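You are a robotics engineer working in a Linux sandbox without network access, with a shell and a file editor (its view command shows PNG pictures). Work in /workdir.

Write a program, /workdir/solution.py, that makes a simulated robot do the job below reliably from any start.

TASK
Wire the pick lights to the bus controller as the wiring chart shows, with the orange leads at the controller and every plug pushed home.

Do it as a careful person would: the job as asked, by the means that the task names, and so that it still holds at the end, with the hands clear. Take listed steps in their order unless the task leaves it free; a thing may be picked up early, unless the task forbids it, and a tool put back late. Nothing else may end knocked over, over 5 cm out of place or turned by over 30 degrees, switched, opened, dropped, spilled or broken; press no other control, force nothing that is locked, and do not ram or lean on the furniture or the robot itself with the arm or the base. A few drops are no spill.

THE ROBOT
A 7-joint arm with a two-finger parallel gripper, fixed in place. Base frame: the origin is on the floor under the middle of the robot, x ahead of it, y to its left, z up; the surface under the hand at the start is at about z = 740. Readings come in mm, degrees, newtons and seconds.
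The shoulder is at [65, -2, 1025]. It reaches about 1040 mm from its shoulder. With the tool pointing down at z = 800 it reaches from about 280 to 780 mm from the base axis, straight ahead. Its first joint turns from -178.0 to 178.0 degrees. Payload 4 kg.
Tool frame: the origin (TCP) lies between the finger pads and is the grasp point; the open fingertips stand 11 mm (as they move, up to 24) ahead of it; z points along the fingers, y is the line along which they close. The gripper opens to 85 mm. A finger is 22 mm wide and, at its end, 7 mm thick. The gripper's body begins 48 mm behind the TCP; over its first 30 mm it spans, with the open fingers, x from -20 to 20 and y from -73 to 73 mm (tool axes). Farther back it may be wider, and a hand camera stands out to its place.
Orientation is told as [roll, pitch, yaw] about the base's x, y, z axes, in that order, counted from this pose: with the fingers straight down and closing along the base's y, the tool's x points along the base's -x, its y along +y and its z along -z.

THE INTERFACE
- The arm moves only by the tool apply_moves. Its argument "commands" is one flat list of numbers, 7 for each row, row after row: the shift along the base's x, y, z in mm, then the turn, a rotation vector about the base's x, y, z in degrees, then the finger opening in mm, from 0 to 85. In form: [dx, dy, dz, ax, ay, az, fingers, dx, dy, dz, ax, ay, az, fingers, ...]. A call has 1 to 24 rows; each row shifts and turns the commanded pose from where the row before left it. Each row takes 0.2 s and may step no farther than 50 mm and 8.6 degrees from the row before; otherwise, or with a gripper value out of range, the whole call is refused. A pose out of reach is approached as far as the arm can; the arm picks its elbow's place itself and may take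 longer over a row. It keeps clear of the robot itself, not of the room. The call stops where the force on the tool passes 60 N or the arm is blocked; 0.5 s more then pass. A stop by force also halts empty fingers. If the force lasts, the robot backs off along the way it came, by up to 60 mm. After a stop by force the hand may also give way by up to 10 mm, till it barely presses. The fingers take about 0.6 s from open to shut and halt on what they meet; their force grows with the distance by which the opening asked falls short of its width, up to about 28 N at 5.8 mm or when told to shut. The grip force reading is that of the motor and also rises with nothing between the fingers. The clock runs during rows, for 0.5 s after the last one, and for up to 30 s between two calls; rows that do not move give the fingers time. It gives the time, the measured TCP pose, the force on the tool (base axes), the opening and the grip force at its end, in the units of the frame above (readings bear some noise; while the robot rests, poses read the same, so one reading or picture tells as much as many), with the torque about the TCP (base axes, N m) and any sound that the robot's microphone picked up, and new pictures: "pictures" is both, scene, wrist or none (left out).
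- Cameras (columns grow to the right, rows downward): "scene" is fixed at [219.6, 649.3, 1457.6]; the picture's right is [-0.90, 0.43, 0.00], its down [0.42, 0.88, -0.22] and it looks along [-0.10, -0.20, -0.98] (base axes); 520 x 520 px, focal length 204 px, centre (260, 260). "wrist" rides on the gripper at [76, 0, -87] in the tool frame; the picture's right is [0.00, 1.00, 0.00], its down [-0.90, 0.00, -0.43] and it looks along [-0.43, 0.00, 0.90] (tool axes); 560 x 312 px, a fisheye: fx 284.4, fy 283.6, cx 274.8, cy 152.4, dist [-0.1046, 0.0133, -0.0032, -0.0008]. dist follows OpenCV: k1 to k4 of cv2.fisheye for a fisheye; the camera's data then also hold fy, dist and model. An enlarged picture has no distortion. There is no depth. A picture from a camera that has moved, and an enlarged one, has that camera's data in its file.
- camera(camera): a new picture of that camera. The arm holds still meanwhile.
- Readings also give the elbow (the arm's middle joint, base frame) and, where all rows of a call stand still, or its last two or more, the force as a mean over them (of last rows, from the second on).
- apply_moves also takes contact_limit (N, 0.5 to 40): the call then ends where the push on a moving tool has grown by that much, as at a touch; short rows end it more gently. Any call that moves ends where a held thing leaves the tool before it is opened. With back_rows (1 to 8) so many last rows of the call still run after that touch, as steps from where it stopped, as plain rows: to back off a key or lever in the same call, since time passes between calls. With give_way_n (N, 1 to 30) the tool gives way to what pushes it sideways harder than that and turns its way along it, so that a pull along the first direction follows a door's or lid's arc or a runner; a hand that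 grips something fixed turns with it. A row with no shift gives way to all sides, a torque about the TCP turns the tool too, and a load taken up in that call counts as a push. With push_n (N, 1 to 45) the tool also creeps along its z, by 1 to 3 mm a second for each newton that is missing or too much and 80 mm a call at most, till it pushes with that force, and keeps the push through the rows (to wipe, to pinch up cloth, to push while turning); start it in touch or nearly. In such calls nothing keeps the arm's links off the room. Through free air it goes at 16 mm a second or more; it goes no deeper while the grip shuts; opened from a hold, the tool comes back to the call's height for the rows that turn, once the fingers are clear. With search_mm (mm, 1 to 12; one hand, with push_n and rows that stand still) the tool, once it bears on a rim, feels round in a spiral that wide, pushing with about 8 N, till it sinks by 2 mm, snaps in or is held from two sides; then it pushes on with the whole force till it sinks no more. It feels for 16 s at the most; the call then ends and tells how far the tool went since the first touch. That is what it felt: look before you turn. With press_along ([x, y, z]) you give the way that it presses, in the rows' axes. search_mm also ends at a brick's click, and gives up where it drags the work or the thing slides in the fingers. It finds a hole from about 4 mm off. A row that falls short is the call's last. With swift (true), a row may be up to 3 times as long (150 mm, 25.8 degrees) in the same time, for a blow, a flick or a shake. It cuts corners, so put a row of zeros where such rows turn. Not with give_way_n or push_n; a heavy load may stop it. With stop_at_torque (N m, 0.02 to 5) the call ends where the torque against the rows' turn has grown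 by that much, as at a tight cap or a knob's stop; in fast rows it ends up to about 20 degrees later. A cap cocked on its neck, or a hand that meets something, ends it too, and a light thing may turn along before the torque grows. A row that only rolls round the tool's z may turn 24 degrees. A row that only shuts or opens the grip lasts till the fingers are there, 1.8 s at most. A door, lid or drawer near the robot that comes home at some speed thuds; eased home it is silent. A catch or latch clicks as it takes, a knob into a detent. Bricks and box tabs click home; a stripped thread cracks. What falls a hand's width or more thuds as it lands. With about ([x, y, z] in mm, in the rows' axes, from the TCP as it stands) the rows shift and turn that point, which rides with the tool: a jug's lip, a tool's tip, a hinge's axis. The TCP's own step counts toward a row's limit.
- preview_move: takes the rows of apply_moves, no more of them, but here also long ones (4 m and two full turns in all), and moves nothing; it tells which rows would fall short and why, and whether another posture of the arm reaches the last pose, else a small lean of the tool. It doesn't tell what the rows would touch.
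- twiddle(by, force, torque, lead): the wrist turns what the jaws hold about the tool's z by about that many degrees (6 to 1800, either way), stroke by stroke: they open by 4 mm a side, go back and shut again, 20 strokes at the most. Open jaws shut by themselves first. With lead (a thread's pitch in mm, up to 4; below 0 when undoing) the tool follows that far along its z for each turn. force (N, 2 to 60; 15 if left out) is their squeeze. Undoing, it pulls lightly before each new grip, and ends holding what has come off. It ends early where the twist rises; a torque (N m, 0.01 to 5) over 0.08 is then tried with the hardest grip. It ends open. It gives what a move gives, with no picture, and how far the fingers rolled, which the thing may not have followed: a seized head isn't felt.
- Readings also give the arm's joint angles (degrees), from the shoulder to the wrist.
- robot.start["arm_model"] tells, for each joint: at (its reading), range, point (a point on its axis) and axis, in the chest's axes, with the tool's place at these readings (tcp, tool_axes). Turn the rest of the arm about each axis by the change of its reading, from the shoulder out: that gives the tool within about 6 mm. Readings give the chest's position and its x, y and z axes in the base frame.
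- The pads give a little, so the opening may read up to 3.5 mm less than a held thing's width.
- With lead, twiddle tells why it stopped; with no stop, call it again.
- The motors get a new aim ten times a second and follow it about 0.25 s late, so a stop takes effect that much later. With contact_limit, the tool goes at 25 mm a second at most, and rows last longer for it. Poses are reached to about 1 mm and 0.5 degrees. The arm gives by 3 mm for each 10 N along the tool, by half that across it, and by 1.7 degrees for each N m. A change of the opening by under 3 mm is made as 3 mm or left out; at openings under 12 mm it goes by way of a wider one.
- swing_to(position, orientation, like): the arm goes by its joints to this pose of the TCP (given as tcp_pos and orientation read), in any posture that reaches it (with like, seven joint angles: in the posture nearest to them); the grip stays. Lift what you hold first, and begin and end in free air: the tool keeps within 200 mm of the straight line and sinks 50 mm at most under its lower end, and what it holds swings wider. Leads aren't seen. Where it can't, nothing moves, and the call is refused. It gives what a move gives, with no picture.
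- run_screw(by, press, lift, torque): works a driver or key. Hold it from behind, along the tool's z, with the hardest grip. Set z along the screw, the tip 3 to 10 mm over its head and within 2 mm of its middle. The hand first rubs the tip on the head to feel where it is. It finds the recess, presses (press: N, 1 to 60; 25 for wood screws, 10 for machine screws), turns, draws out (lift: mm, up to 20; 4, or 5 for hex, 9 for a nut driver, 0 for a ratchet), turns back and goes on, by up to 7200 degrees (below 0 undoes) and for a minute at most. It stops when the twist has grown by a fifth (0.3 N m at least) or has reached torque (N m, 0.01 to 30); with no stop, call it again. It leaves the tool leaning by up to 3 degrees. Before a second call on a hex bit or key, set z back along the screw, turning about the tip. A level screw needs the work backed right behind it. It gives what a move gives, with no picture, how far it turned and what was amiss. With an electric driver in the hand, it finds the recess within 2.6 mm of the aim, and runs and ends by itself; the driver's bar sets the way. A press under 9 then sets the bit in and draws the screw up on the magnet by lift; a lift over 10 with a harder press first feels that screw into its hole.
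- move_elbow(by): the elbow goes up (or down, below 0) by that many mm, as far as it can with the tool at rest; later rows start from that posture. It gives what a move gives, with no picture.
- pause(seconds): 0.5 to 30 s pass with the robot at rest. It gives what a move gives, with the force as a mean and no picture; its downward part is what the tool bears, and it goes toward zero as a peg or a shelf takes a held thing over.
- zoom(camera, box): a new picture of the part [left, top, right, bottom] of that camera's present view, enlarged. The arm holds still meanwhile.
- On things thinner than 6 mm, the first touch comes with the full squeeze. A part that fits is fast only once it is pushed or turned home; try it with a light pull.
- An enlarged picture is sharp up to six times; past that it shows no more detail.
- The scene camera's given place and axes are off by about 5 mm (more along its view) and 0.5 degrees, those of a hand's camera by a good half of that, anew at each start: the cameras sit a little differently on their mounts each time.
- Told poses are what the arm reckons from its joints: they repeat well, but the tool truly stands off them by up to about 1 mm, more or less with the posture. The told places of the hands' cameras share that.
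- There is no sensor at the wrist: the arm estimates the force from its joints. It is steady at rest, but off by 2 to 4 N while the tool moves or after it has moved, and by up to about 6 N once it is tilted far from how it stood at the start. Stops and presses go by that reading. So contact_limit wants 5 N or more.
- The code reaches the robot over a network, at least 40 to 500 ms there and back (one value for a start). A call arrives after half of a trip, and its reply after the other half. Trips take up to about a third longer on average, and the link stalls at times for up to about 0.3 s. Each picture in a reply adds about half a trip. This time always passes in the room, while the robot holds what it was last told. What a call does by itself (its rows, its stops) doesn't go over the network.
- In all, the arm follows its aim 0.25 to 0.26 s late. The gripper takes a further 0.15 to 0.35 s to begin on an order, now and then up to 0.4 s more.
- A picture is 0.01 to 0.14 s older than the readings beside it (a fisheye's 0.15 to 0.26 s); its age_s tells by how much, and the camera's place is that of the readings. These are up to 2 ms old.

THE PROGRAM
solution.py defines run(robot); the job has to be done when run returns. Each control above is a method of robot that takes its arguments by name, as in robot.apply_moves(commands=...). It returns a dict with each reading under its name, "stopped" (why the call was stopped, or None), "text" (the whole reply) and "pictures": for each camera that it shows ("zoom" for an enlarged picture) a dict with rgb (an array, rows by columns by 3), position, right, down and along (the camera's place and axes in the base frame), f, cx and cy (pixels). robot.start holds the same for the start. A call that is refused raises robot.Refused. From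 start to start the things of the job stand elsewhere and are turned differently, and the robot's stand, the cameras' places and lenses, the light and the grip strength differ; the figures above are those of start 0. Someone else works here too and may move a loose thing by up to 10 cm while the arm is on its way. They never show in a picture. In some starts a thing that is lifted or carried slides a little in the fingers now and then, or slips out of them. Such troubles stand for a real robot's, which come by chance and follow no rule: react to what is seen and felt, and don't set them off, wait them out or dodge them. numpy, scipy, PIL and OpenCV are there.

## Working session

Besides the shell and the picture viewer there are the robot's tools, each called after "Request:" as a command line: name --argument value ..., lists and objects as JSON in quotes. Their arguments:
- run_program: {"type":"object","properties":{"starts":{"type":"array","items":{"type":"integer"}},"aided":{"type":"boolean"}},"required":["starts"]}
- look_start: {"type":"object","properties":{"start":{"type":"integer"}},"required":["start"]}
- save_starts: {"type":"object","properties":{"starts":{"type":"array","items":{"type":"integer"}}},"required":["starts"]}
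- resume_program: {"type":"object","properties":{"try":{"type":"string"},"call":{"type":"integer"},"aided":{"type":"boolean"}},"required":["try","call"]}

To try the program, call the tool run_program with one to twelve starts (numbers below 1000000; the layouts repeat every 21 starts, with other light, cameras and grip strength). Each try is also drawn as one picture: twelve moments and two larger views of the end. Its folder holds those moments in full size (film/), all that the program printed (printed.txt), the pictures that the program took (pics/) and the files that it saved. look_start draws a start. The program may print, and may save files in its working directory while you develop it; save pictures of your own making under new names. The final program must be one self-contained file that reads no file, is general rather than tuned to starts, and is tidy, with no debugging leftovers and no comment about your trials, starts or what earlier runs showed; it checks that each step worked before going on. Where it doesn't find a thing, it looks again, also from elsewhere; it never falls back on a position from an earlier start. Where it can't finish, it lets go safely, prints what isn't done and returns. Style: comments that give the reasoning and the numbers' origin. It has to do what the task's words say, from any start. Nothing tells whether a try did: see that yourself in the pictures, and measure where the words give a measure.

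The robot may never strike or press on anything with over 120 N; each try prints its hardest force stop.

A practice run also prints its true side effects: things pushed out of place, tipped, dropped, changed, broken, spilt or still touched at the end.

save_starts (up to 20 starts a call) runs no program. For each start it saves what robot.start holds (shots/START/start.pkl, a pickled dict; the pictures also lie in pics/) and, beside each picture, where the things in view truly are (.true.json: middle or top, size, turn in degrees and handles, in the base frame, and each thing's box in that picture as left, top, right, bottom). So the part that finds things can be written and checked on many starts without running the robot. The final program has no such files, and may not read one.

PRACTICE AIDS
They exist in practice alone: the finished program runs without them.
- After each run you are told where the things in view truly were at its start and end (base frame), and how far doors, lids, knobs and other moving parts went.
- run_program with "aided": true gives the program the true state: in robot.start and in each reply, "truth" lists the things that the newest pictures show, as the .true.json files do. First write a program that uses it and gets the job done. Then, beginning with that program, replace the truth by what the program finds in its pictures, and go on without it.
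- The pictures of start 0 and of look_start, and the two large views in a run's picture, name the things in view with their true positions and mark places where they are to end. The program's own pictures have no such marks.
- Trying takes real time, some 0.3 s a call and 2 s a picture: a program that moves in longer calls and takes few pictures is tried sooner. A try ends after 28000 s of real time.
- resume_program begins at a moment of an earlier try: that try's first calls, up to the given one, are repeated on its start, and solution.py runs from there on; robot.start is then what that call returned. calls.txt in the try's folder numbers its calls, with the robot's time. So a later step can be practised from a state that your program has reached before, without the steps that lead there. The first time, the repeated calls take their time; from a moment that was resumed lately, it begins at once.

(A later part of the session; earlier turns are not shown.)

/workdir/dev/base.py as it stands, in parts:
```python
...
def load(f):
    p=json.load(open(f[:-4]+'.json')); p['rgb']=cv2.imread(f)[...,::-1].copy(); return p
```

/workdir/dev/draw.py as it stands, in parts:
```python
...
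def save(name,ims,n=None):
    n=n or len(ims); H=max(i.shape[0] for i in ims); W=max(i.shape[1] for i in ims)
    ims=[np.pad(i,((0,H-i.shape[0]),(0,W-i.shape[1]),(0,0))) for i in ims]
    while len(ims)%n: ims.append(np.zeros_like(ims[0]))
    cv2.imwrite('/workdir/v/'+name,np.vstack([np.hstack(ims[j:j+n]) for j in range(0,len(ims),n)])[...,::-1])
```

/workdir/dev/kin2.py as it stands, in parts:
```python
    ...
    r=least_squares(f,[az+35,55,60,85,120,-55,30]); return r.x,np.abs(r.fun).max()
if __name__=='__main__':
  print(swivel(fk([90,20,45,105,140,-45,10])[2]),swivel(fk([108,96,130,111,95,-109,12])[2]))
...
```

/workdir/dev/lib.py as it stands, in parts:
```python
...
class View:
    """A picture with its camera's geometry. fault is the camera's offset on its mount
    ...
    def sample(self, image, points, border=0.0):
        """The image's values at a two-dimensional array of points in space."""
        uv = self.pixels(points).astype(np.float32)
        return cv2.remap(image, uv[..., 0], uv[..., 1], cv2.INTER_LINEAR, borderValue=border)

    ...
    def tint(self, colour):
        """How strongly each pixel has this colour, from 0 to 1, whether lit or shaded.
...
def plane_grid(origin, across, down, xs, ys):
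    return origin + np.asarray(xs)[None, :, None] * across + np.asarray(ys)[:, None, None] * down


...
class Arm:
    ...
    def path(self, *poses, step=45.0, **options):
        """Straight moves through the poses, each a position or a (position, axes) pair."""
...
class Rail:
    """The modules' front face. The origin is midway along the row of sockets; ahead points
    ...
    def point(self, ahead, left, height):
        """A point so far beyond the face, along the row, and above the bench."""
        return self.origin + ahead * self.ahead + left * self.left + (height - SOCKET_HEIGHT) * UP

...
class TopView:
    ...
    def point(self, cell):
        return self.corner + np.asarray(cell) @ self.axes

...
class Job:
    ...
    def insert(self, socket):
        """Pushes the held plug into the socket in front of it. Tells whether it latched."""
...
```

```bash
        """One try at a plug: it goes into its socket, or is moved to where it can be taken."""
        top, plug = self.find_again(plug)
        lean = choose_lean(self.arm.chain, self.rail, plug, self.others(plug), socket)
        covered = is_covered(top.view, plug) or self.failed_at(plug)
        forced = self.shifts % 4 == 3
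        if lean is None or (covered and not forced):
            if self.shift_lead(top, plug, by_body=not covered):
                return
            forced = True
        if lean is None:
            raise Mishap("there is no room to take the plug")
        self.shifts = 0
        self.pick(top, plug, lean, forced)
        self.carry(socket)
        latched = self.insert(socket)
        self.seated[socket] = plug.colour
        self.let_go()
        if not latched:
            self.inspect([socket])

    def wire(self):
        """Plugs in lead by lead, with a fresh look at the bench before each plug."""
        spreads = itertools.cycle((130, -130, 0))
        spread = 0
        for _ in range(50):
            plug = None
            try:
                if self.arm.heard("pop"):           # a plug was pulled out
                    self.inspect(list(self.seated))
                if len(self.seated) == 12:
                    if self.inspect(range(12)):
                        return
                    continue
                tops = self.survey(spread)
                if tops is None:
                    spread = next(spreads)
                    continue
                spread = 0
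                plug, socket = self.next_step(tops)
                self.plug_in(plug, socket)
            except Mishap:
                if plug is not None:
                    self.failures.append(plug.centre)
                if self.held is not None:
                    self.set_down(plug.centre)
                self.let_go()
        raise Trouble("the plugs could not all be put in")


def run(robot):
    arm = Arm(robot)
    first_view = View(arm.lens, gain=arm.gain)
    job = None
    try:
        arm.flip_wrist()
        rail = find_rail(arm, first_view)
        links = read_chart(arm, rail)
        job = Job(arm, measure_rail(arm, rail), links)
        job.wire()
        print("All six leads are plugged in as the chart shows, and every plug is home.")
    except Trouble as trouble:
        empty = [socket_name(s) for s in range(12) if job is None or s not in job.seated]
        print(f"Not finished: {trouble}. Without a plug: {', '.join(empty) or 'no socket'}.")
E
cat >> src/60_plug.py <<'E'


def locate(views, guess):
    """A plug's pose from two pictures, and the share of its outlines that was found. The guess
    has it on the bench along the last picture's line of sight, but it may lie on other leads."""
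    sight = views[-1].origin - guess.centre
    best = None
    for raised in (0, 7, 14, 22, 30):
        start = Plug(guess.colour, guess.centre + sight * raised / sight[2], guess.axes)
        fitted = fit_plug(views, start, (5, 5, 3, 6, 8, 10))
        if best is None or fitted[1] > best[1]:
            best = fitted
        if best[1] > 0.75:
            break
    return best
E
sed -i 's/^BENCH_DOUBT = 0.5/BENCH_DOUBT = 0.5\nBENCH_DEPTH = 335.0              # from its front edge to the modules, measured in pictures/' src/10_head.py
cat > dev/spy.py <<'E'


_real_run = run


def run(robot):
    import pickle, time, os, traceback
    out = open('dev.txt', 'w')
    def log(*a): print(*a, file=out, flush=True)
    R = []
    def P(p): 
        r = R[0]; return '(%d,%d,%.0f|%d)' % (*r.place(p.centre), wrap(p.yaw - r.yaw))
    class Spy:
        def __init__(s): s.start = robot.start; s.Refused = robot.Refused; s.n = 0
        def __getattr__(s, name):
            def call(**k):
                s.n += 1
                try: r = getattr(robot, name)(**k)
                except robot.Refused as e:
                    log('   #%d %s REFUSED %s' % (s.n, name, e)); raise
                if name in ('apply_moves', 'move_elbow', 'swing_to') and R:
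                    heard = [l for l in r['text'].split('\n') if 'heard' in l]
                    log('   #%d t%.0f %s' % (s.n, r['time'], name[:5]), '%.1f %.1f %.1f' % tuple(R[0].place(r['tcp_pos'])), 'F %.0f %.0f %.0f' % tuple(np.array(r['force']) @ np.array([R[0].ahead, R[0].left, UP]).T), 'w', r['gripper_width'], r['finger_force'], 'J', ' '.join('%d' % j for j in r['joint angles']), 'STOP ' + r['stopped'] if r['stopped'] else '', *heard)
                elif name == 'zoom':
                    log('   #%d zoom' % s.n); pickle.dump(r['pictures']['zoom'], open('z%03d.pkl' % s.n, 'wb')) if False else None
                return r
            return call
    G = globals()
    def wrap_fn(owner, name, fmt):
        f = owner[name] if isinstance(owner, dict) else getattr(owner, name)
        def g(*a, **k):
            t = time.process_time()
            try: r = f(*a, **k)
            except (Mishap, Trouble) as e:
                if not hasattr(e, 'said'): e.said = 1; log('MISHAP in', name, e); EV.append(str(e)[:28])
                raise
            s = fmt(r, *a, **k)
            if s is not None: log(name, s, '[%.1fs]' % (time.process_time() - t) if time.process_time() - t > 0.5 else '')
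            return r
        if isinstance(owner, dict): owner[name] = g
        else: setattr(owner, name, g)
    EV = []
    def on_rail(r, arm, _):
        R.append(r); pickle.dump((r.origin, r.yaw, arm.gain, arm.fault), open('cal.pkl', 'wb')); return '%s %.1f %s' % (r.origin.round(1), r.yaw, arm.fault.round(1))
    wrap_fn(G, 'measure_rail', on_rail)
    wrap_fn(G, 'find_plugs', lambda r, top, c: '  ' + c + ' ' + ' '.join(P(p) + '%.2f' % s for p, s in r) if r else None)
    wrap_fn(G, 'rank_pairings', lambda r, tops, ends, e: '  ' + ' '.join('%s-%s' % (P(ends[i]), P(ends[j])) for i, j in r[0][1]) + ' margin %.1f' % (r[1][0] - r[0][0] if len(r) > 1 else 99))
    wrap_fn(G, 'locate', lambda r, v, g: '  %s %.2f roll %.0f pitch %.0f' % (P(r[0]), r[1], np.degrees(np.arcsin(r[0].axes[2, 1])), np.degrees(np.arcsin(r[0].axes[2, 0]))))
    wrap_fn(G, 'plan_shift', lambda r, ch, top, p, o, b: (EV.append('shift') or '%s body=%s ' % (P(p), b) + (str([R[0].place(x[0]).round().tolist() for x in r]) if r else 'NONE')))
    wrap_fn(Job, 'survey', lambda r, j, *a: ('MISSING ' if r is None else '') + ' '.join(map(P, j.loose)))
    wrap_fn(Job, 'next_step', lambda r, j, *a: '==== %s -> %d' % (P(r[0]), r[1]))
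    wrap_fn(Job, 'find_again', lambda r, j, p: '%s strays %d' % (P(r[1]), strays(r[0].view, r[1], -23, 19, 17)))
    wrap_fn(Job, 'measure_hold', lambda r, j: '%s pitch %.1f' % (j.held.centre.round(1), np.degrees(np.arcsin(-j.held.axes[2, 0]))))
    wrap_fn(Job, 'gaps', lambda r, j, s: {k: v if v is None else round(float(v), 1) for k, v in r.items()})
    wrap_fn(Job, 'press', lambda r, *a: (None if r else EV.append('nosnap')) or r)
    for n in ('pick', 'carry', 'insert', 'plug_in', 'push_from_behind', 'shift_lead', 'wire'):
        wrap_fn(Job, n, lambda r, *a, **k: None)
    if 'dev_hook' in G: G['dev_hook'](log)
    _real_run(Spy())
    print('EVENTS', EV)
E
dev/build.sh dev/spy.py && cat > dev/t_plan.py <<'E'
import sys; sys.path.insert(0,'/workdir/dev')
from mos import *
import time
links=[(1,4,'orange'),(3,0,'orange'),(5,8,'teal'),(7,2,'teal'),(9,10,'teal'),(11,6,'teal')]
for l in links: c=seated_curve(*sorted(l[:2])); print(l,c[:,0].min().round(),c[-9].round())
d='runs/012_start0'; rail,S=surveys(d); V=views(d)
start=pickle.load(open('shots/0/start.pkl','rb')); chain=Chain(start)
tops=[TopView(v,rail,{}) for v in S[0][1]]
loose=[]
leads=[]
for c in LEAD_COLOURS:
    F=distinct(sum((find_plugs(t,c) for t in tops),[])); ends=[p for p,s in F][:4 if c=='orange' else 8]
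    t=time.time(); r=rank_pairings(tops,ends,[]); print(r[0][0],r[1][0],time.time()-t)
    leads+=[(ends[i],ends[j]) for i,j in r[0][1]]; loose+=ends
t=time.time(); p,s=plan_order(rail,leads,links,lambda p:0); print(rail.place(p.centre),s,time.time()-t)
for p in loose:
    o=[q for q in loose if q is not p]; top=max(tops,key=lambda t:-np.linalg.norm(t.middle-p.centre))
    t=time.time(); l=choose_lean(chain,rail,p,o); t1=time.time(); pl=plan_shift(chain,top,p,o,False)
    print(rail.place(p.centre).round(),l,strays(top.view,p,-23,19,17),pl and [rail.place(x[0]).round() for x in pl],'%.2f %.2f'%(t1-t,time.time()-t1))
E
python3 dev/t_plan.py
```

```text
(1, 4, 'orange') -183.0 [-44. 226.]
(3, 0, 'orange') -185.0 [-44. 273.]
(5, 8, 'teal') -183.0 [-44.  26.]
(7, 2, 'teal') -146.0 [-44. 173.]
(9, 10, 'teal') -196.0 [ -44. -175.]
(11, 6, 'teal') -146.0 [-44. -27.]
-6.896738670378724 29.99999513271656 0.22553777694702148
-23.168707922073523 44.40747647086564 0.670116662979126
[-37.89965172 101.9653717    7.89699501] 2 0.021135330200195312
[-121.  208.    8.] 12 0 [array([-161.,  212.,   24.]), array([-201.,  217.,   28.])] 0.00 0.06
[-129.  142.    8.] 12 126 [array([-240.,  155.,   24.]), array([-343.,  206.,   28.])] 0.00 0.07
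[-65. 277.   8.] 12 0 [array([-98., 301.,  24.]), array([-134.,  284.,   28.])] 0.00 0.06
[-156.  -41.    8.] 12 0 [array([-195.,  -28.,   24.]), array([-235.,  -29.,   28.])] 0.00 0.06
[-177. -104.    8.] 12 0 [array([-215.,  -91.,   24.]), array([-255.,  -91.,   28.])] 0.00 0.05
[-38. 102.   8.] 12 0 [array([-77., 114.,  24.]), array([-106.,   86.,   28.])] 0.00 0.06
[-129. -241.    8.] 12 0 [array([-169., -238.,   24.]), array([-254., -231.,   28.])] 0.00 0.06
[-58.  39.   8.] 12 0 [array([-97.,  51.,  24.]), array([-137.,   49.,   28.])] 0.00 0.07
[-126. -175.    8.] 12 0 [array([-167., -173.,   24.]), array([-207., -171.,   28.])] 0.00 0.06
[-145. -358.    8.] 12 0 [array([-185., -354.,   24.]), array([-225., -351.,   28.])] 0.00 0.06
[-141. -293.    8.] 12 0 [array([-181., -290.,   24.]), array([-219., -300.,   28.])] 0.00 0.06
```

Request:
run_program --starts '[0,17,8,13,18,19]'

```text
start 0: the program ran to its end; ended at 833 s after 483 calls; force stops 0; side effects: none; picture: runs/013_start0/film.png
truly, at the start (base frame, mm): orange lead middle [22.0, 713.0, 744.0]; orange plug middle [128.0, 762.0, 748.0], turned -82.0 degrees; orange plug middle [138.0, 697.0, 748.0], turned -82.0 degrees; teal lead middle [198.0, 507.0, 744.0]; teal plug middle [281.0, 592.0, 748.0], turned -63.0 degrees; teal plug middle [311.0, 533.0, 748.0], turned -63.0 degrees; teal lead middle [425.0, 142.0, 744.0]; teal plug middle [488.0, 241.0, 748.0], turned -49.0 degrees; teal plug middle [531.0, 191.0, 748.0], turned -49.0 degrees; teal lead middle [354.0, 234.0, 744.0]; teal plug middle [414.0, 334.0, 748.0], turned -47.0 degrees; teal plug middle [459.0, 286.0, 748.0], turned -47.0 degrees; teal lead middle [213.0, 328.0, 744.0]; teal plug middle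 [298.0, 408.0, 748.0], turned -63.0 degrees; teal plug middle [328.0, 349.0, 748.0], turned -63.0 degrees; orange lead middle [79.0, 513.0, 744.0]
truly, at the end (base frame, mm): orange lead middle [22.0, 713.0, 744.0]; orange plug middle [128.0, 762.0, 748.0], turned -82.0 degrees; orange plug middle [138.0, 697.0, 748.0], turned -82.0 degrees; teal lead middle [268.0, 508.0, 761.0]; teal plug middle [245.0, 659.0, 776.0], turned -44.0 degrees; teal plug middle [418.0, 486.0, 776.0], turned -45.0 degrees; teal lead middle [425.0, 142.0, 744.0]; teal plug middle [488.0, 241.0, 748.0], turned -49.0 degrees; teal plug middle [531.0, 191.0, 748.0], turned -49.0 degrees; teal lead middle [354.0, 234.0, 744.0]; teal plug middle [414.0, 334.0, 748.0], turned -47.0 degrees; teal plug middle [459.0, 286.0, 748.0], turned -47.0 degrees; teal lead middle [327.0, 427.0, 760.0]; teal plug middle [348.0, 556.0, 777.0], turned -45.0 degrees; teal plug middle [457.0, 447.0, 776.0], turned -45.0 degrees; orange lead middle [108.0, 602.0, 752.0]
Not finished: the plugs could not all be put in. Without a plug: controller IN, red OUT, yellow IN, green IN, blue OUT, white IN, white OUT.
EVENTS ['shift', 'the plug is no longer where ', 'the plug is no longer where ', 'the plug is no longer where ', 'the plug is no longer where ', 'the plug is no longer where ', 'the plug is no longer where ', 'the plug is no longer where ', 'the plug is no longer where ', 'the plug is no longer where ', 'the plug is no longer where ', 'the plug is no longer where ', 'the plug is no longer where ', 'the plug is no longer where ', 'the plug is no longer where ', 'the plug is no longer where ', 'the plug is no longer where ', 'the plug is no longer where ', 'the plug is no longer where ', 'the plug is no longer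 where ', 'the plug is no longer where ', 'the plug is no longer where ', 'the plug is no longer where ', 'the plug is no longer where ', 'the plug is no longer where ', 'the plug is no longer where ', 'the plug is no longer where ', 'the plug is no longer where ', 'the plug is no longer where ', 'the plug is no longer where ', 'the plug is no longer where ', 'the plug is no longer where ', 'the plug is no longer where ', 'the plugs could not all be p']

start 17: the program ran to its end; ended at 745 s after 531 calls; force stops 0; side effects: none; picture: runs/013_start17/film.png
truly, at the start (base frame, mm): orange lead middle [251.0, 406.0, 745.0]; orange plug middle [310.0, 513.0, 748.0], turned -43.0 degrees; orange plug middle [341.0, 467.0, 749.0], turned -35.0 degrees; teal lead middle [314.0, 158.0, 743.0]; teal plug middle [377.0, 256.0, 748.0], turned -49.0 degrees; teal plug middle [420.0, 206.0, 748.0], turned -49.0 degrees; teal lead middle [616.0, -95.0, 744.0]; teal plug middle [678.0, 5.0, 748.0], turned -48.0 degrees; teal plug middle [722.0, -44.0, 748.0], turned -48.0 degrees; teal lead middle [708.0, 2.0, 746.0]; teal plug middle [775.0, 96.0, 748.0], turned -50.0 degrees; teal plug middle [817.0, 45.0, 748.0], turned -50.0 degrees; teal lead middle [457.0, 81.0, 744.0]; teal plug middle [554.0, 145.0, 748.0], turned -73.0 degrees; teal plug middle [573.0, 82.0, 748.0], turned -73.0 degrees; orange lead middle [326.0, 359.0, 746.0]
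truly, at the end (base frame, mm): orange lead middle [435.0, 318.0, 760.0]; orange plug middle [457.0, 447.0, 776.0], turned -45.0 degrees; orange plug middle [560.0, 344.0, 776.0], turned -45.0 degrees; teal lead middle [549.0, 225.0, 763.0]; teal plug middle [528.0, 376.0, 776.0], turned -43.0 degrees; teal plug middle [701.0, 203.0, 776.0], turned -46.0 degrees; teal lead middle [714.0, 34.0, 760.0]; teal plug middle [773.0, 132.0, 777.0], turned -45.0 degrees; teal plug middle [811.0, 93.0, 776.0], turned -45.0 degrees; teal lead middle [691.0, 85.0, 760.0]; teal plug middle [669.0, 235.0, 776.0], turned -44.0 degrees; teal plug middle [843.0, 61.0, 776.0], turned -46.0 degrees; teal lead middle [610.0, 145.0, 759.0]; teal plug middle [631.0, 273.0, 776.0], turned -45.0 degrees; teal plug middle [740.0, 164.0, 776.0], turned -45.0 degrees; orange lead middle [468.0, 285.0, 761.0]
Not finished: the plugs could not all be put in. Without a plug: controller OUT, yellow IN.
EVENTS ['nosnap', 'shift', 'the plugs could not all be p']

start 8: the program ran to its end; ended at 633 s after 430 calls; force stops 0; side effects: none; picture: runs/013_start8/film.png
truly, at the start (base frame, mm): orange lead middle [97.0, 758.0, 744.0]; orange plug middle [182.0, 838.0, 748.0], turned -63.0 degrees; orange plug middle [212.0, 779.0, 748.0], turned -63.0 degrees; teal lead middle [315.0, 430.0, 744.0]; teal plug middle [371.0, 532.0, 748.0], turned -46.0 degrees; teal plug middle [418.0, 485.0, 748.0], turned -46.0 degrees; teal lead middle [556.0, 78.0, 744.0]; teal plug middle [563.0, 194.0, 748.0], turned -20.0 degrees; teal plug middle [625.0, 172.0, 748.0], turned -20.0 degrees; teal lead middle [523.0, 206.0, 744.0]; teal plug middle [544.0, 316.0, 748.0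], turned -21.0 degrees; teal plug middle [606.0, 292.0, 748.0], turned -21.0 degrees; teal lead middle [417.0, 297.0, 744.0]; teal plug middle [463.0, 404.0, 748.0], turned -40.0 degrees; teal plug middle [514.0, 362.0, 748.0], turned -40.0 degrees; orange lead middle [229.0, 502.0, 744.0]
truly, at the end (base frame, mm): orange lead middle [97.0, 758.0, 744.0]; orange plug middle [182.0, 838.0, 748.0], turned -63.0 degrees; orange plug middle [212.0, 779.0, 748.0], turned -63.0 degrees; teal lead middle [373.0, 473.0, 760.0]; teal plug middle [351.0, 624.0, 776.0], turned -43.0 degrees; teal plug middle [524.0, 450.0, 777.0], turned -46.0 degrees; teal lead middle [556.0, 78.0, 744.0]; teal plug middle [563.0, 194.0, 748.0], turned -20.0 degrees; teal plug middle [625.0, 172.0, 748.0], turned -20.0 degrees; teal lead middle [523.0, 206.0, 744.0]; teal plug middle [544.0, 316.0, 748.0], turned -21.0 degrees; teal plug middle [606.0, 292.0, 748.0], turned -21.0 degrees; teal lead middle [453.0, 283.0, 752.0]; teal plug middle [317.0, 319.0, 748.0], turned 36.0 degrees; teal plug middle [563.0, 412.0, 776.0], turned -45.0 degrees; orange lead middle [292.0, 533.0, 760.0]
Not finished: the plugs could not all be put in. Without a plug: controller IN, red OUT, yellow OUT, green IN, blue OUT, white IN, white OUT.
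EVENTS ['shift', 'the plug is no longer where ', 'the plug is no longer where ', 'shift', 'the plugs could not all be p']

start 13: the program ran to its end; ended at 745 s after 508 calls; force stops 0; side effects: none; picture: runs/013_start13/film.png
truly, at the start (base frame, mm): orange lead middle [447.0, 411.0, 746.0]; orange plug middle [530.0, 492.0, 748.0], turned -62.0 degrees; orange plug middle [563.0, 436.0, 748.0], turned -62.0 degrees; teal lead middle [515.0, 254.0, 744.0]; teal plug middle [628.0, 226.0, 748.0], turned -121.0 degrees; teal plug middle [594.0, 169.0, 748.0], turned -121.0 degrees; teal lead middle [436.0, -193.0, 744.0]; teal plug middle [552.0, -183.0, 748.0], turned -102.0 degrees; teal plug middle [539.0, -247.0, 748.0], turned -102.0 degrees; teal lead middle [359.0, -56.0, 744.0]; teal plug middle [465.0, -8.0, 748.0], turned -82.0 degrees; teal plug middle [474.0, -73.0, 748.0], turned -82.0 degrees; teal lead middle [360.0, 168.0, 744.0]; teal plug middle [474.0, 193.0, 748.0], turned -94.0 degrees; teal plug middle [469.0, 127.0, 748.0], turned -94.0 degrees; orange lead middle [429.0, 346.0, 744.0]
truly, at the end (base frame, mm): orange lead middle [532.0, 320.0, 762.0]; orange plug middle [639.0, 393.0, 776.0], turned -90.0 degrees; orange plug middle [639.0, 247.0, 776.0], turned -90.0 degrees; teal lead middle [549.0, 172.0, 759.0]; teal plug middle [639.0, 293.0, 776.0], turned -89.0 degrees; teal plug middle [639.0, 47.0, 776.0], turned -91.0 degrees; teal lead middle [529.0, -80.0, 761.0]; teal plug middle [639.0, -53.0, 777.0], turned -90.0 degrees; teal plug middle [639.0, -107.0, 777.0], turned -90.0 degrees; teal lead middle [548.0, -29.0, 762.0]; teal plug middle [639.0, 93.0, 777.0], turned -90.0 degrees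; teal plug middle [639.0, -153.0, 776.0], turned -92.0 degrees; teal lead middle [360.0, 168.0, 744.0]; teal plug middle [474.0, 193.0, 748.0], turned -93.0 degrees; teal plug middle [469.0, 127.0, 748.0], turned -94.0 degrees; orange lead middle [440.0, 270.0, 744.0]
Not finished: the plugs could not all be put in. Without a plug: controller OUT, yellow IN, yellow OUT, blue IN.
EVENTS ['the plug slipped out of the ', 'the plug is no longer where ', 'the plug is no longer where ', 'the plug is no longer where ', 'the plug is no longer where ', 'the plug is no longer where ', 'the plug is no longer where ', 'the plug is no longer where ', 'the plug is no longer where ', 'the plug is no longer where ', 'the plug is no longer where ', 'the plug is no longer where ', 'the plug is no longer where ', 'the plug is no longer where ', 'the plug is no longer where ', 'the plug is no longer where ', 'the plug is no longer where ', 'the plug is no longer where ', 'the plug is no longer where ', 'the plug is no longer where ', 'the plug is no longer where ', 'the plug is no longer where ', 'the plug is no longer where ', 'the plug is no longer where ', 'the plug is no longer where ', 'the plug is no longer where ', 'the plug is no longer where ', 'the plug is no longer where ', 'the plug is no longer where ', 'the plug is no longer where ', 'the plug is no longer where ', 'the plug is no longer where ', 'the plug is no longer where ', 'the plug is no longer where ', 'the plug is no longer where ', 'the plug is no longer where ', 'the plug is no longer where ', 'the plug is no longer where ', 'the plug is no longer where ', 'the plug is no longer where ', 'the plug is no longer where ', 'the plug is no longer where ', 'the plugs could not all be p']

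start 18: the program ran to its end; ended at 561 s after 356 calls; force stops 0; side effects: none; picture: runs/013_start18/film.png
truly, at the start (base frame, mm): orange lead middle [127.0, 673.0, 744.0]; orange plug middle [200.0, 764.0, 748.0], turned -55.0 degrees; orange plug middle [238.0, 710.0, 748.0], turned -55.0 degrees; teal lead middle [286.0, 379.0, 744.0]; teal plug middle [318.0, 491.0, 748.0], turned -33.0 degrees; teal plug middle [374.0, 456.0, 748.0], turned -33.0 degrees; teal lead middle [538.0, 187.0, 744.0]; teal plug middle [620.0, 270.0, 748.0], turned -61.0 degrees; teal plug middle [652.0, 213.0, 748.0], turned -61.0 degrees; teal lead middle [445.0, 295.0, 745.0]; teal plug middle [546.0, 347.0, 748.0], turned -80.0 degrees; teal plug middle [562.0, 292.0, 748.0], turned -77.0 degrees; teal lead middle [406.0, 347.0, 745.0]; teal plug middle [445.0, 455.0, 748.0], turned -39.0 degrees; teal plug middle [503.0, 416.0, 748.0], turned -38.0 degrees; orange lead middle [237.0, 535.0, 744.0]
truly, at the end (base frame, mm): orange lead middle [256.0, 567.0, 761.0]; orange plug middle [280.0, 695.0, 776.0], turned -45.0 degrees; orange plug middle [383.0, 592.0, 776.0], turned -45.0 degrees; teal lead middle [427.0, 413.0, 761.0]; teal plug middle [454.0, 520.0, 776.0], turned -43.0 degrees; teal plug middle [562.0, 412.0, 776.0], turned -47.0 degrees; teal lead middle [514.0, 331.0, 763.0]; teal plug middle [492.0, 482.0, 776.0], turned -44.0 degrees; teal plug middle [666.0, 309.0, 776.0], turned -46.0 degrees; teal lead middle [534.0, 285.0, 760.0]; teal plug middle [595.0, 380.0, 776.0], turned -47.0 degrees; teal plug middle [634.0, 341.0, 776.0], turned -46.0 degrees; teal lead middle [378.0, 469.0, 764.0]; teal plug middle [351.0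, 624.0, 776.0], turned -44.0 degrees; teal plug middle [525.0, 450.0, 776.0], turned -45.0 degrees; orange lead middle [292.0, 533.0, 759.0]
All six leads are plugged in as the chart shows, and every plug is home.
EVENTS ['shift', 'shift', 'shift', 'nosnap', 'nosnap']

start 19: the program ran to its end; ended at 606 s after 487 calls; force stops 0; side effects: none; picture: runs/013_start19/film.png
truly, at the start (base frame, mm): orange lead middle [29.0, 740.0, 744.0]; orange plug middle [110.0, 824.0, 748.0], turned -60.0 degrees; orange plug middle [143.0, 767.0, 748.0], turned -60.0 degrees; teal lead middle [208.0, 393.0, 744.0]; teal plug middle [280.0, 482.0, 748.0], turned -55.0 degrees; teal plug middle [317.0, 435.0, 748.0], turned -52.0 degrees; teal lead middle [445.0, 42.0, 743.0]; teal plug middle [458.0, 158.0, 748.0], turned -23.0 degrees; teal plug middle [519.0, 132.0, 748.0], turned -23.0 degrees; teal lead middle [470.0, 229.0, 744.0]; teal plug middle [532.0, 322.0, 748.0], turned -43.0 degrees; teal plug middle [580.0, 277.0, 748.0], turned -43.0 degrees; teal lead middle [333.0, 386.0, 744.0]; teal plug middle [422.0, 462.0, 748.0], turned -67.0 degrees; teal plug middle [448.0, 401.0, 748.0], turned -67.0 degrees; orange lead middle [251.0, 446.0, 747.0]
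truly, at the end (base frame, mm): orange lead middle [215.0, 539.0, 761.0]; orange plug middle [242.0, 662.0, 776.0], turned -45.0 degrees; orange plug middle [350.0, 554.0, 776.0], turned -46.0 degrees; teal lead middle [197.0, 405.0, 744.0]; teal plug middle [235.0, 529.0, 748.0], turned -35.0 degrees; teal plug middle [317.0, 435.0, 748.0], turned -53.0 degrees; teal lead middle [466.0, 283.0, 761.0]; teal plug middle [525.0, 379.0, 776.0], turned -45.0 degrees; teal plug middle [563.0, 341.0, 776.0], turned -45.0 degrees; teal lead middle [441.0, 334.0, 764.0]; teal plug middle [422.0, 483.0, 776.0], turned -44.0 degrees; teal plug middle [595.0, 309.0, 776.0], turned -46.0 degrees; teal lead middle [363.0, 391.0, 759.0]; teal plug middle [383.0, 521.0, 776.0], turned -45.0 degrees; teal plug middle [492.0, 412.0, 776.0], turned -45.0 degrees; orange lead middle [199.0, 558.0, 762.0]
Not finished: the plugs could not all be put in. Without a plug: red IN, green OUT.
EVENTS ['the plug is no longer where ', 'the plug is no longer where ', 'the plug is no longer where ', 'the plug is no longer where ', 'the plug is no longer where ', 'the plug is no longer where ', 'the plug is no longer where ', 'the plug is no longer where ', 'the plug is no longer where ', 'the plug is no longer where ', 'the plug is no longer where ', 'the plug is no longer where ', 'the plug is no longer where ', 'the plug is no longer where ', 'the plug is no longer where ', 'the plug is no longer where ', 'the plug is no longer where ', 'the plug is no longer where ', 'the plug is no longer where ', 'the plug is no longer where ', 'the plug is no longer where ', 'the plug is no longer where ', 'the plug is no longer where ', 'the plug is no longer where ', 'the plug is no longer where ', 'the plug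 is no longer where ', 'the plug is no longer where ', 'the plug is no longer where ', 'the plug is no longer where ', 'the plug is no longer where ', 'the plugs could not all be p']
```

```bash
cd /workdir; sed -i "s/print('EVENTS', EV)/import collections; print(dict(collections.Counter(EV)))/" dev/spy.py; cat > dev/lg <<'E'
#!/bin/bash
# lg run [from] [count]: the log without move lines
grep -v -e '^   #' -e ^measure_hold -e '^press True' runs/$1/dev.txt | cut -c1-${W:-200} | tail -n +${2:-1} | head -${3:-60}
E
chmod +x dev/lg; dev/lg 013_start0 | grep -v -e find_plugs -e rank_p | cut -c1-130 | head -32; echo; dev/lg 013_start0 66 10
```

```text
measure_rail [377.  548.2 776. ] 45.0 [ 0.8 -0.1  3.6  0.   0.  -0. ] [0.5s]
survey (-120,206,8|-6) (-64,275,8|-36) (-128,140,8|-6) (-25,329,8|-36) (-140,-293,8|-3) (-128,-241,8|-2) (-144,-359,8|-3) (-126,-1
next_step ==== (-37,101,8|-17) -> 2 [1.0s]
find_again (-38,99,8|-17) strays 0 
locate   (-38,100,9|-17) 0.96 roll 1 pitch 1 
survey (-120,205,8|-6) (-128,140,8|-6) (-64,275,8|-36) (-25,328,8|-36) (-140,-294,8|-3) (-144,-360,8|-3) (-128,-241,8|-2) (-56,39,
next_step ==== (-56,39,8|-27) -> 7 [0.9s]
find_again (-57,38,8|-27) strays 0 
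locate   (-57,38,9|-27) 0.97 roll 1 pitch 0 
survey (-121,206,8|-6) (-65,276,8|-36) (-128,141,8|-6) (-25,329,8|-36) (-140,-294,8|-3) (-128,-242,8|-2) (-144,-360,8|-3) (-126,-1
next_step ==== (-176,-104,8|-17) -> 8 [0.7s]
find_again (-176,-104,8|-18) strays 0 
locate   (-176,-104,9|-18) 0.95 roll 0 pitch 0 
survey (-120,206,8|-6) (-64,276,8|-36) (-128,140,8|-6) (-25,328,8|-36) (-128,-241,8|-2) (-140,-293,8|-3) (-144,-360,8|-3) (-126,-1
next_step ==== (-114,-23,8|28) -> 5 [0.7s]
find_again (-114,-23,8|27) strays 58 
plan_shift (-114,-23,8|27) body=False [[-150.0, -42.0, 24.0], [-203.0, -71.0, 28.0]] 
survey (-120,206,8|-6) (-128,140,8|-6) (-65,276,8|-36) (-25,329,8|-36) (-139,-293,8|-3) (-128,-241,8|-2) (-144,-360,8|-3) (-125,-1
next_step ==== (-188,-21,8|79) -> 5 [0.7s]
find_again (-187,-24,8|78) strays 0 
locate   (-187,-24,7|78) 0.93 roll -1 pitch 1 

next_step ==== (-120,206,8|-6) -> 1 [0.5s]
find_plugs   orange (-25,328,8|-36)0.84 (-128,139,8|-6)0.81 (-65,275,8|-36)0.80 (-120,205,8|-6)0.56 
find_again (-120,205,8|-6) strays 0 
locate   (-121,205,8|-6) 0.92 roll 0 pitch 1 
find_plugs   orange (-64,275,8|-36)0.74 (-25,328,8|-36)0.73 (-108,124,8|-38)0.26 
find_plugs   teal (-128,-241,8|-2)0.83 (-126,-175,8|-2)0.81 (-144,-360,8|-3)0.81 (-140,-294,8|-3)0.80 
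find_plugs   orange (-66,278,8|-38)0.73 
find_plugs   teal (-125,-175,8|-1)0.86 (-128,-241,8|0)0.86 
survey (-64,275,8|-36) (-25,328,8|-36) (-108,124,8|-38) (-128,-241,8|-2) (-140,-294,8|-3) (-144,-360,8|-3) (-126,-175,8|-2) 
rank_pairings   (-15,227,36|0)-(-108,124,8|-38) (-64,275,8|-36)-(-25,328,8|-36) margin 74.7 
```

```bash
cd /workdir && cat > dev/mos.py <<'E'
import sys,glob,os,re; sys.path.insert(0,'/workdir/dev')
from lib import *
import pickle, base, draw
def cal(d):
    o,y,g,f=pickle.load(open('/workdir/runs/'+d+'/cal.pkl','rb')); return Rail(o,y),g,f
def views(d):
    """call number -> View"""
    rail,g,f=cal(d); D='/workdir/runs/'+d
    calls=[int(l.split()[0]) for l in open(D+'/calls.txt') if l.split()[-1]=='zoom']
    class L(dict):
        def __getitem__(s,n): return View(base.load(dict.__getitem__(s,n)),f,g)
    return L(zip(calls,sorted(glob.glob(D+'/pics/*_zoom.png'))))
def flat(rail,v,lefts,aheads=(-40,340),k=1.0):
    grid=plane_grid(rail.point(0,0,8),-rail.left,-rail.ahead,np.arange(*lefts,k),np.arange(*aheads,k))
    return np.clip(v.sample(v.rgb,grid)*255,0,255).astype(np.uint8)
if __name__=='__main__':
    # mos.py scale ncols run:call,call ...
    k=float(sys.argv[1]); n=int(sys.argv[2]); ims=[]
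    for a in sys.argv[3:]:
        d,cs=a.split(':'); V=views(d)
        for c in map(int,cs.split(',')):
            c=min(x for x in V if x>=c)
            im=cv2.resize(np.ascontiguousarray(V[c].picture['rgb'][::-1,::-1]),None,fx=k,fy=k,interpolation=cv2.INTER_AREA); cv2.putText(im,'%s #%d'%(d[9:],c),(3,im.shape[0]-5),0,0.5,(255,0,0),1); ims.append(im)
    draw.save('a.png',ims,n)
E
cat > dev/ev <<'E'
#!/bin/bash
# ev run pattern [count]: matching log lines with the last zoom's call number
awk -v pat="$2" '/^   #[0-9]+ zoom/{z=$1} $0~pat{print z, substr($0,1,'${W:-150}')}' runs/$1/dev.txt | head -${3:-40}
E
chmod +x dev/ev; for s in 0 8 13 17 19; do echo "== $s"; dev/ev 013_start$s 'MISHAP|MISSING|plan_shift|STOP|pop|thud|press False|gaps' 7; done; echo; dev/ev 013_start18 'MISHAP|MISSING|plan_shift|STOP|pop|thud|press False|gaps' 20
```

```text
== 0
#102 plan_shift (-114,-23,8|27) body=False [[-150.0, -42.0, 24.0], [-203.0, -71.0, 28.0]] 
#163 MISHAP in find_again the plug is no longer where it was seen
#171 MISHAP in find_again the plug is no longer where it was seen
#179 MISHAP in find_again the plug is no longer where it was seen
#185 survey MISSING (-64,275,8|-36) (-25,328,8|-36) (-128,-241,8|-2) (-139,-293,8|-3) (-144,-359,8|-3) (-125,-174,8|-2) 
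#193 MISHAP in find_again the plug is no longer where it was seen
#199 survey MISSING (-65,275,8|-36) (-25,328,8|-36) (-140,-293,8|-3) (-128,-241,8|-2) (-144,-360,8|-3) (-126,-175,8|-2) 
== 8
#143 plan_shift (-68,-42,8|22) body=False [[-128.0, -66.0, 24.0], [-243.0, -70.0, 28.0]] 
#160 MISHAP in find_again the plug is no longer where it was seen
#168 MISHAP in find_again the plug is no longer where it was seen
#176 plan_shift (-207,-17,8|61) body=False [[-226.0, -53.0, 24.0], [-266.0, -54.0, 28.0]] 
#190 survey MISSING (-4,380,8|-18) (15,443,8|-18) (-97,-182,8|24) (-70,-242,8|24) (-142,-341,8|25) (-170,-281,8|25) 
#196 survey MISSING (-3,380,8|-18) (14,443,8|-18) (-97,-182,8|24) (-70,-242,8|24) (-142,-341,8|28) (-170,-281,8|27) 
#202 survey MISSING (-4,380,8|-18) (15,443,8|-18) (-142,-340,8|25) (-97,-182,8|24) (-70,-242,8|25) (-170,-281,8|27) 
== 13
#84    #88 t140 apply -198.9 -195.8 90.4 F -0 0 1 w 0.0 23.3 J -54 40 -58 122 -119 -36 -36 STOP stopped in row 6: the held thing left the tool; the comman
#84 MISHAP in carry the plug slipped out of the fingers
#229 MISHAP in find_again the plug is no longer where it was seen
#235 MISHAP in find_again the plug is no longer where it was seen
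#243 MISHAP in find_again the plug is no longer where it was seen
#249 MISHAP in find_again the plug is no longer where it was seen
#257 MISHAP in find_again the plug is no longer where it was seen
== 17
#156 press False 
#214 survey MISSING (-90,283,8|55) (-170,-192,8|-2) (-162,-213,8|13) 
#265 plan_shift (-170,-192,8|-2) body=False [[-222.0, -191.0, 24.0], [-301.0, -159.0, 28.0]] 
#321 gaps {0: -0.2, 1: None, 2: 0.0, 3: -0.3, 4: None, 5: -0.5, 6: -0.6, 7: -0.9, 8: -1.3, 9: -1.4, 10: -1.3, 11: -1.7} 
#327 survey MISSING  
#333 survey MISSING  
#339 survey MISSING  
== 19
#32 survey MISSING (-75,135,8|17) (-38,70,8|13) (-11,369,8|-15) (5,433,8|162) (-123,12,8|-7) (-116,72,8|-9) (-50,-286,8|2) (-55,-104,8|-22) (-52,-219,8|2)
#60 survey MISSING (-12,370,8|-15) (-46,77,8|-24) (4,433,8|-16) (-124,12,8|-7) (-49,-285,8|2) (-52,-219,8|2) (-116,135,8|7) (-55,-104,8|-21) (-30,-43,8|-2
#88 survey MISSING (-11,370,8|-15) (5,434,8|-15) (-124,12,8|-7) (-51,-219,8|2) (-55,-104,8|-21) (-49,-285,8|2) (-30,-42,8|-22) (-115,137,8|8) 
#94 survey MISSING (-12,370,8|-15) (4,433,8|-16) (-124,12,8|-7) (-49,-286,8|2) (-55,-104,8|-21) (-52,-219,8|2) (-30,-42,8|-22) (-115,137,8|8) (-196,-345,8
#122 survey MISSING (-11,369,8|-15) (5,433,8|-16) (-123,12,8|-7) (-52,-219,8|2) (-49,-285,8|2) (-30,-47,8|0) (-115,137,8|8) 
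#150 survey MISSING (-12,370,8|-15) (4,433,8|-16) (-49,-285,8|2) (-52,-219,8|2) (-123,12,8|-7) (-115,137,8|8) 
#156 survey MISSING (-10,370,8|-15) (6,434,8|-16) (-49,-285,8|2) (-52,-219,8|2) (-123,12,8|-7) (-115,137,8|8) 

#231 plan_shift (-152,-148,8|-86) body=False [[-183.0, -60.0, 24.0], [-296.0, -39.0, 28.0]] 
#231    #238 t373 apply -191.0 -58.6 33.3 F 5 0 1 w 3.6 35.9 J 20 50 -40 100 -135 -45 -123 STOP stopped in row 7: the force on the tool changed by as much 
#248 plan_shift (-151,-146,8|-90) body=False [[-186.0, -65.0, 24.0], [-244.0, -2.0, 28.0]] 
#248    #254 t401 apply -188.8 -58.7 32.8 F 6 -1 -1 w 3.6 35.9 J 19 51 -43 99 -133 -47 -110 STOP stopped in row 7: the force on the tool changed by as much
#264 plan_shift (-152,-146,8|-90) body=False [[-186.0, -43.0, 24.0], [-298.0, -20.0, 28.0]] 
#264    #270 t429 apply -194.2 -41.7 33.0 F 5 -0 0 w 4.0 35.6 J 22 49 -39 101 -136 -44 -132 STOP stopped in row 7: the force on the tool changed by as much
#288 press False 
#339 gaps {0: -0.9, 1: -0.5, 2: -0.7, 3: -0.9, 4: -0.6, 5: 0.1, 6: -0.5, 7: -0.9, 8: 2.4, 9: 0.2, 10: -0.1, 11: -0.5} 
#339 press False 
#356 gaps {0: -0.9, 1: -0.5, 2: -0.6, 3: -0.8, 4: -0.3, 5: 0.4, 6: -0.3, 7: -0.7, 8: 0.0, 9: 0.3, 10: -0.0, 11: -0.4} 
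```

```bash
cd /workdir && python3 dev/mos.py 0.8 3 013_start0:157,163 013_start8:143,176,186 013_start13:229 013_start17:321 013_start19:28 013_start18:231
```

```text
(no output)
```

View /workdir/v/a.png

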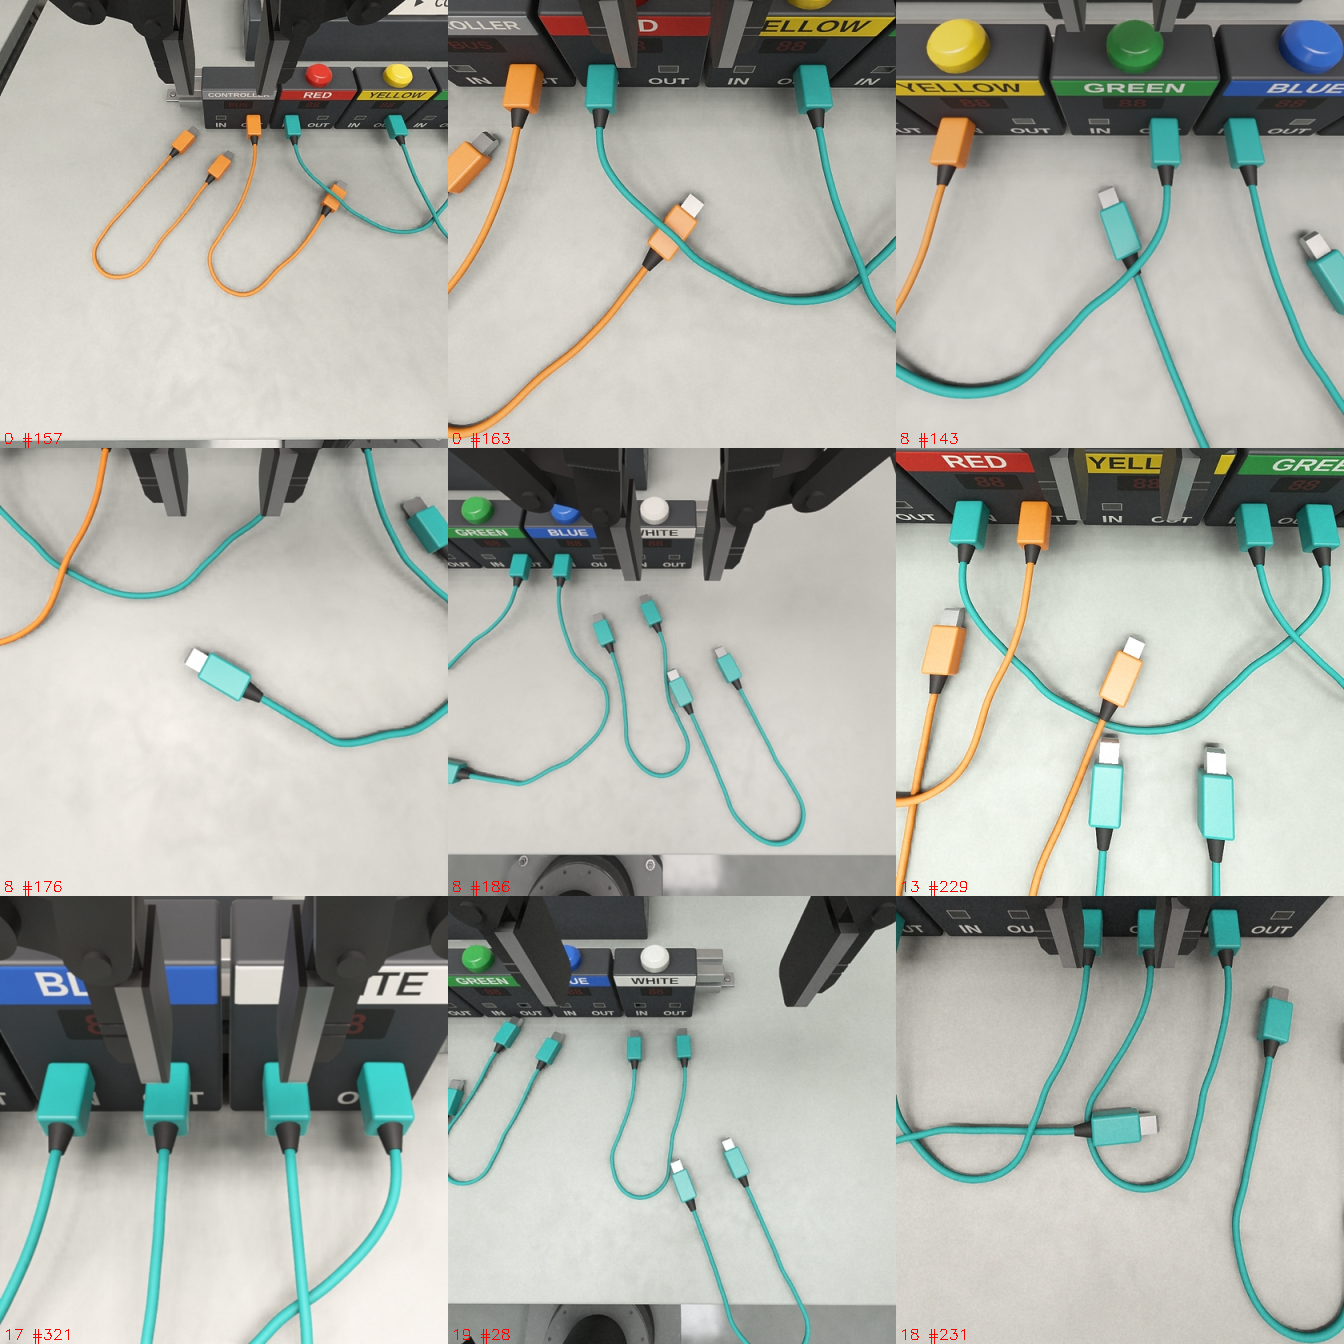

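```bash
cd /workdir && sed -n '/#152 /,/#170 /p' runs/013_start17/dev.txt | cut -c1-130 | sed 's/ J [-0-9 ]*/ /'; echo; sed -n '/#286 /,/#300 /p;/#340 /,/#350 /p' runs/013_start18/dev.txt | cut -c1-130| sed 's/ J [-0-9 ]*/ /' ; sed -n '/#233 /,/#240 /p' runs/013_start18/dev.txt | sed 's/ J [-0-9 ]*/ /' | cut -c1-130
```

```text
   #152 t234 apply -137.3 56.1 28.7 F 1 1 -0 w 18.9 29.0 
   #153 t236 apply -144.6 68.0 89.9 F 0 1 -1 w 18.9 28.3 
   #154 t238 apply -69.6 -73.4 89.6 F 1 1 -1 w 19.2 28.7 
   #155 t240 apply -45.2 -72.9 56.4 F 2 0 1 w 19.2 29.0 
   #156 zoom
measure_hold [-1.9  0.1 22. ] pitch -11.2 
   #157 t242 apply -37.9 -74.5 57.7 F 1 1 0 w 19.2 29.0 
   #158 t245 apply -31.8 -75.7 56.1 F -28 5 6 w 18.9 28.6 
press False 
   #159 t247 apply -38.3 -73.6 57.7 F 2 -2 -1 w 18.9 28.3 
   #160 zoom
measure_hold [-1.2 -0.2 21.7] pitch -8.1 
   #161 t248 apply -36.5 -72.4 57.1 F -0 1 -0 w 18.9 28.8 
   #162 t251 apply -18.7 -73.5 57.1 F -8 1 2 w 18.9 28.7 heard: snap
press True 
   #163 t252 apply -18.7 -73.5 57.1 F 1 0 0 w 28.0 0.1 
   #164 t254 apply -24.3 -72.5 135.6 F 1 -0 1 w 28.0 0.1 
   #165 t256 apply -188.0 -217.8 307.1 F 1 0 -0 w 28.0 0.0 
   #166 zoom
find_plugs   teal (-163,-212,8|13)0.73 (-171,-191,8|-2)0.70 
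   #167 t258 apply -132.0 0.8 286.2 F 1 -1 1 w 28.0 0.0 
   #168 zoom
find_plugs   orange (-89,215,8|-36)0.75 (-62,276,8|-36)0.73 
find_plugs   teal (-169,-191,8|0)0.60 (-161,-212,8|16)0.58 
   #169 t261 apply -130.8 270.3 285.5 F 1 -0 1 w 28.0 0.0 
   #170 zoom

   #286 t457 apply -68.7 -73.3 91.1 F 1 2 0 w 19.4 36.1 
   #287 t459 apply -44.3 -72.3 57.6 F 0 1 -0 w 19.4 35.7 
   #288 zoom
measure_hold [-0.5  0.  24.6] pitch -12.8 
   #289 t461 apply -37.6 -73.4 60.9 F 1 1 -1 w 19.4 35.5 
   #290 t463 apply -30.3 -72.8 60.3 F -29 1 10 w 19.4 36.0 
press False 
   #291 t464 apply -37.6 -74.0 60.5 F 1 2 -0 w 19.1 36.1 
   #292 zoom
measure_hold [-0.5  0.2 24.8] pitch -12.2 
   #293 t466 apply -38.3 -72.7 60.1 F 1 1 -1 w 19.1 35.7 
   #294 t468 apply -24.5 -72.4 59.8 F -17 -2 5 w 19.1 35.8 
   #295 t470 apply -20.4 -72.2 59.5 F -16 -1 4 w 19.1 35.7 heard: snap
press True 
   #296 t471 apply -20.4 -72.2 59.6 F 1 -0 -0 w 28.1 0.1 
   #297 t473 apply -28.6 -70.7 135.3 F 1 1 -0 w 28.1 0.0 
   #298 t475 apply -130.8 -269.6 287.0 F 0 1 -0 w 28.1 0.1 
   #299 zoom
find_plugs   teal (-94,-332,8|-16)0.80 (-76,-268,8|-16)0.79 
survey (-94,-332,8|-16) (-76,-268,8|-16) 
rank_pairings   (-94,-332,8|-16)-(-76,-268,8|-16) margin 99.0 
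next_step ==== (-76,-268,8|-16) -> 6 
   #300 t478 apply -4.8 -268.8 176.8 F 0 1 0 w 28.1 0.1 
   #340 t539 apply -55.6 -126.6 149.9 F 1 -0 -0 w 28.1 0.0 
   #341 t540 apply -56.2 -126.8 127.7 F 2 0 -0 w 28.1 0.1 
   #342 t541 apply -51.9 -127.2 76.1 F 0 0 1 w 28.1 0.0 
   #343 t543 apply -48.8 -127.1 53.4 F 1 -1 0 w 28.1 0.1 
   #344 t545 apply -49.1 -126.3 53.6 F 0 1 0 w 10.8 35.8 
   #345 t546 apply -47.0 -126.7 52.8 F -17 1 4 w 10.4 36.0 
   #346 t548 apply -46.7 -126.7 52.8 F -26 1 6 w 10.8 36.2 
   #347 t549 apply -46.5 -126.8 52.7 F -31 2 8 w 10.8 35.1 
   #348 t550 apply -46.4 -127.0 52.6 F -32 3 9 w 10.8 35.5 
press False 
   #349 t551 apply -43.8 -127.5 50.1 F -31 1 5 w 28.8 0.4 
   #350 t553 apply -30.2 -127.0 138.9 F 2 3 -0 w 27.7 0.0 
   #233 t365 apply -183.8 -59.4 149.8 F -1 -0 -0 w 28.1 0.0 
   #234 t366 apply -183.2 -60.5 99.7 F -0 1 1 w 28.1 0.0 
   #235 t368 apply -183.2 -60.8 48.9 F 1 2 -1 w 28.1 0.1 
   #236 t370 apply -183.1 -61.0 24.0 F 1 1 1 w 28.1 0.1 
   #237 t371 apply -182.7 -61.3 24.6 F 3 1 1 w 3.6 35.8 
   #238 t373 apply -191.0 -58.6 33.3 F 5 0 1 w 3.6 35.9 STOP stopped in row 7: the force on the tool changed by as much as was ask
   #239 t375 apply -189.6 -59.0 33.7 F 0 1 1 w 27.7 0.2 
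   #240 t378 apply -194.9 -58.1 134.3 F 1 -0 -1 w 27.7 0.1 
```

```bash
cd /workdir && cat > dev/t3.py <<'E'
import sys; sys.path.insert(0,'/workdir/dev')
from mos import *
ims=[]
for d,c,col in (('013_start13',229,'orange'),('013_start8',160,'teal'),('013_start8',188,'teal'),('013_start19',28,'teal'),('013_start17',317,'orange'),('013_start19',32,'orange')):
    V=views(d); c=min(x for x in V if x>=c); v=V[c]
    t=np.dstack([v.tint('orange'),v.tint('teal'),v.tint('black')])
    ims.append(cv2.resize(np.hstack([v.picture['rgb'][::-1,::-1],np.uint8(t*255)[::-1,::-1]]),None,fx=.6,fy=.6,interpolation=cv2.INTER_AREA))
    print(d,c,v.gain)
draw.save('a.png',ims,2)
E
python3 dev/t3.py
```

```text
013_start13 229 [0.9967898 1.0238096 0.9793977]
013_start8 160 [1.0173502  1.0063897  0.97579426]
013_start8 188 [1.0173502  1.0063897  0.97579426]
013_start19 28 [0.9982669  1.0170358  0.98395723]
013_start17 317 [1.0243902 1.0072358 0.9684685]
013_start19 32 [0.9982669  1.0170358  0.98395723]
```

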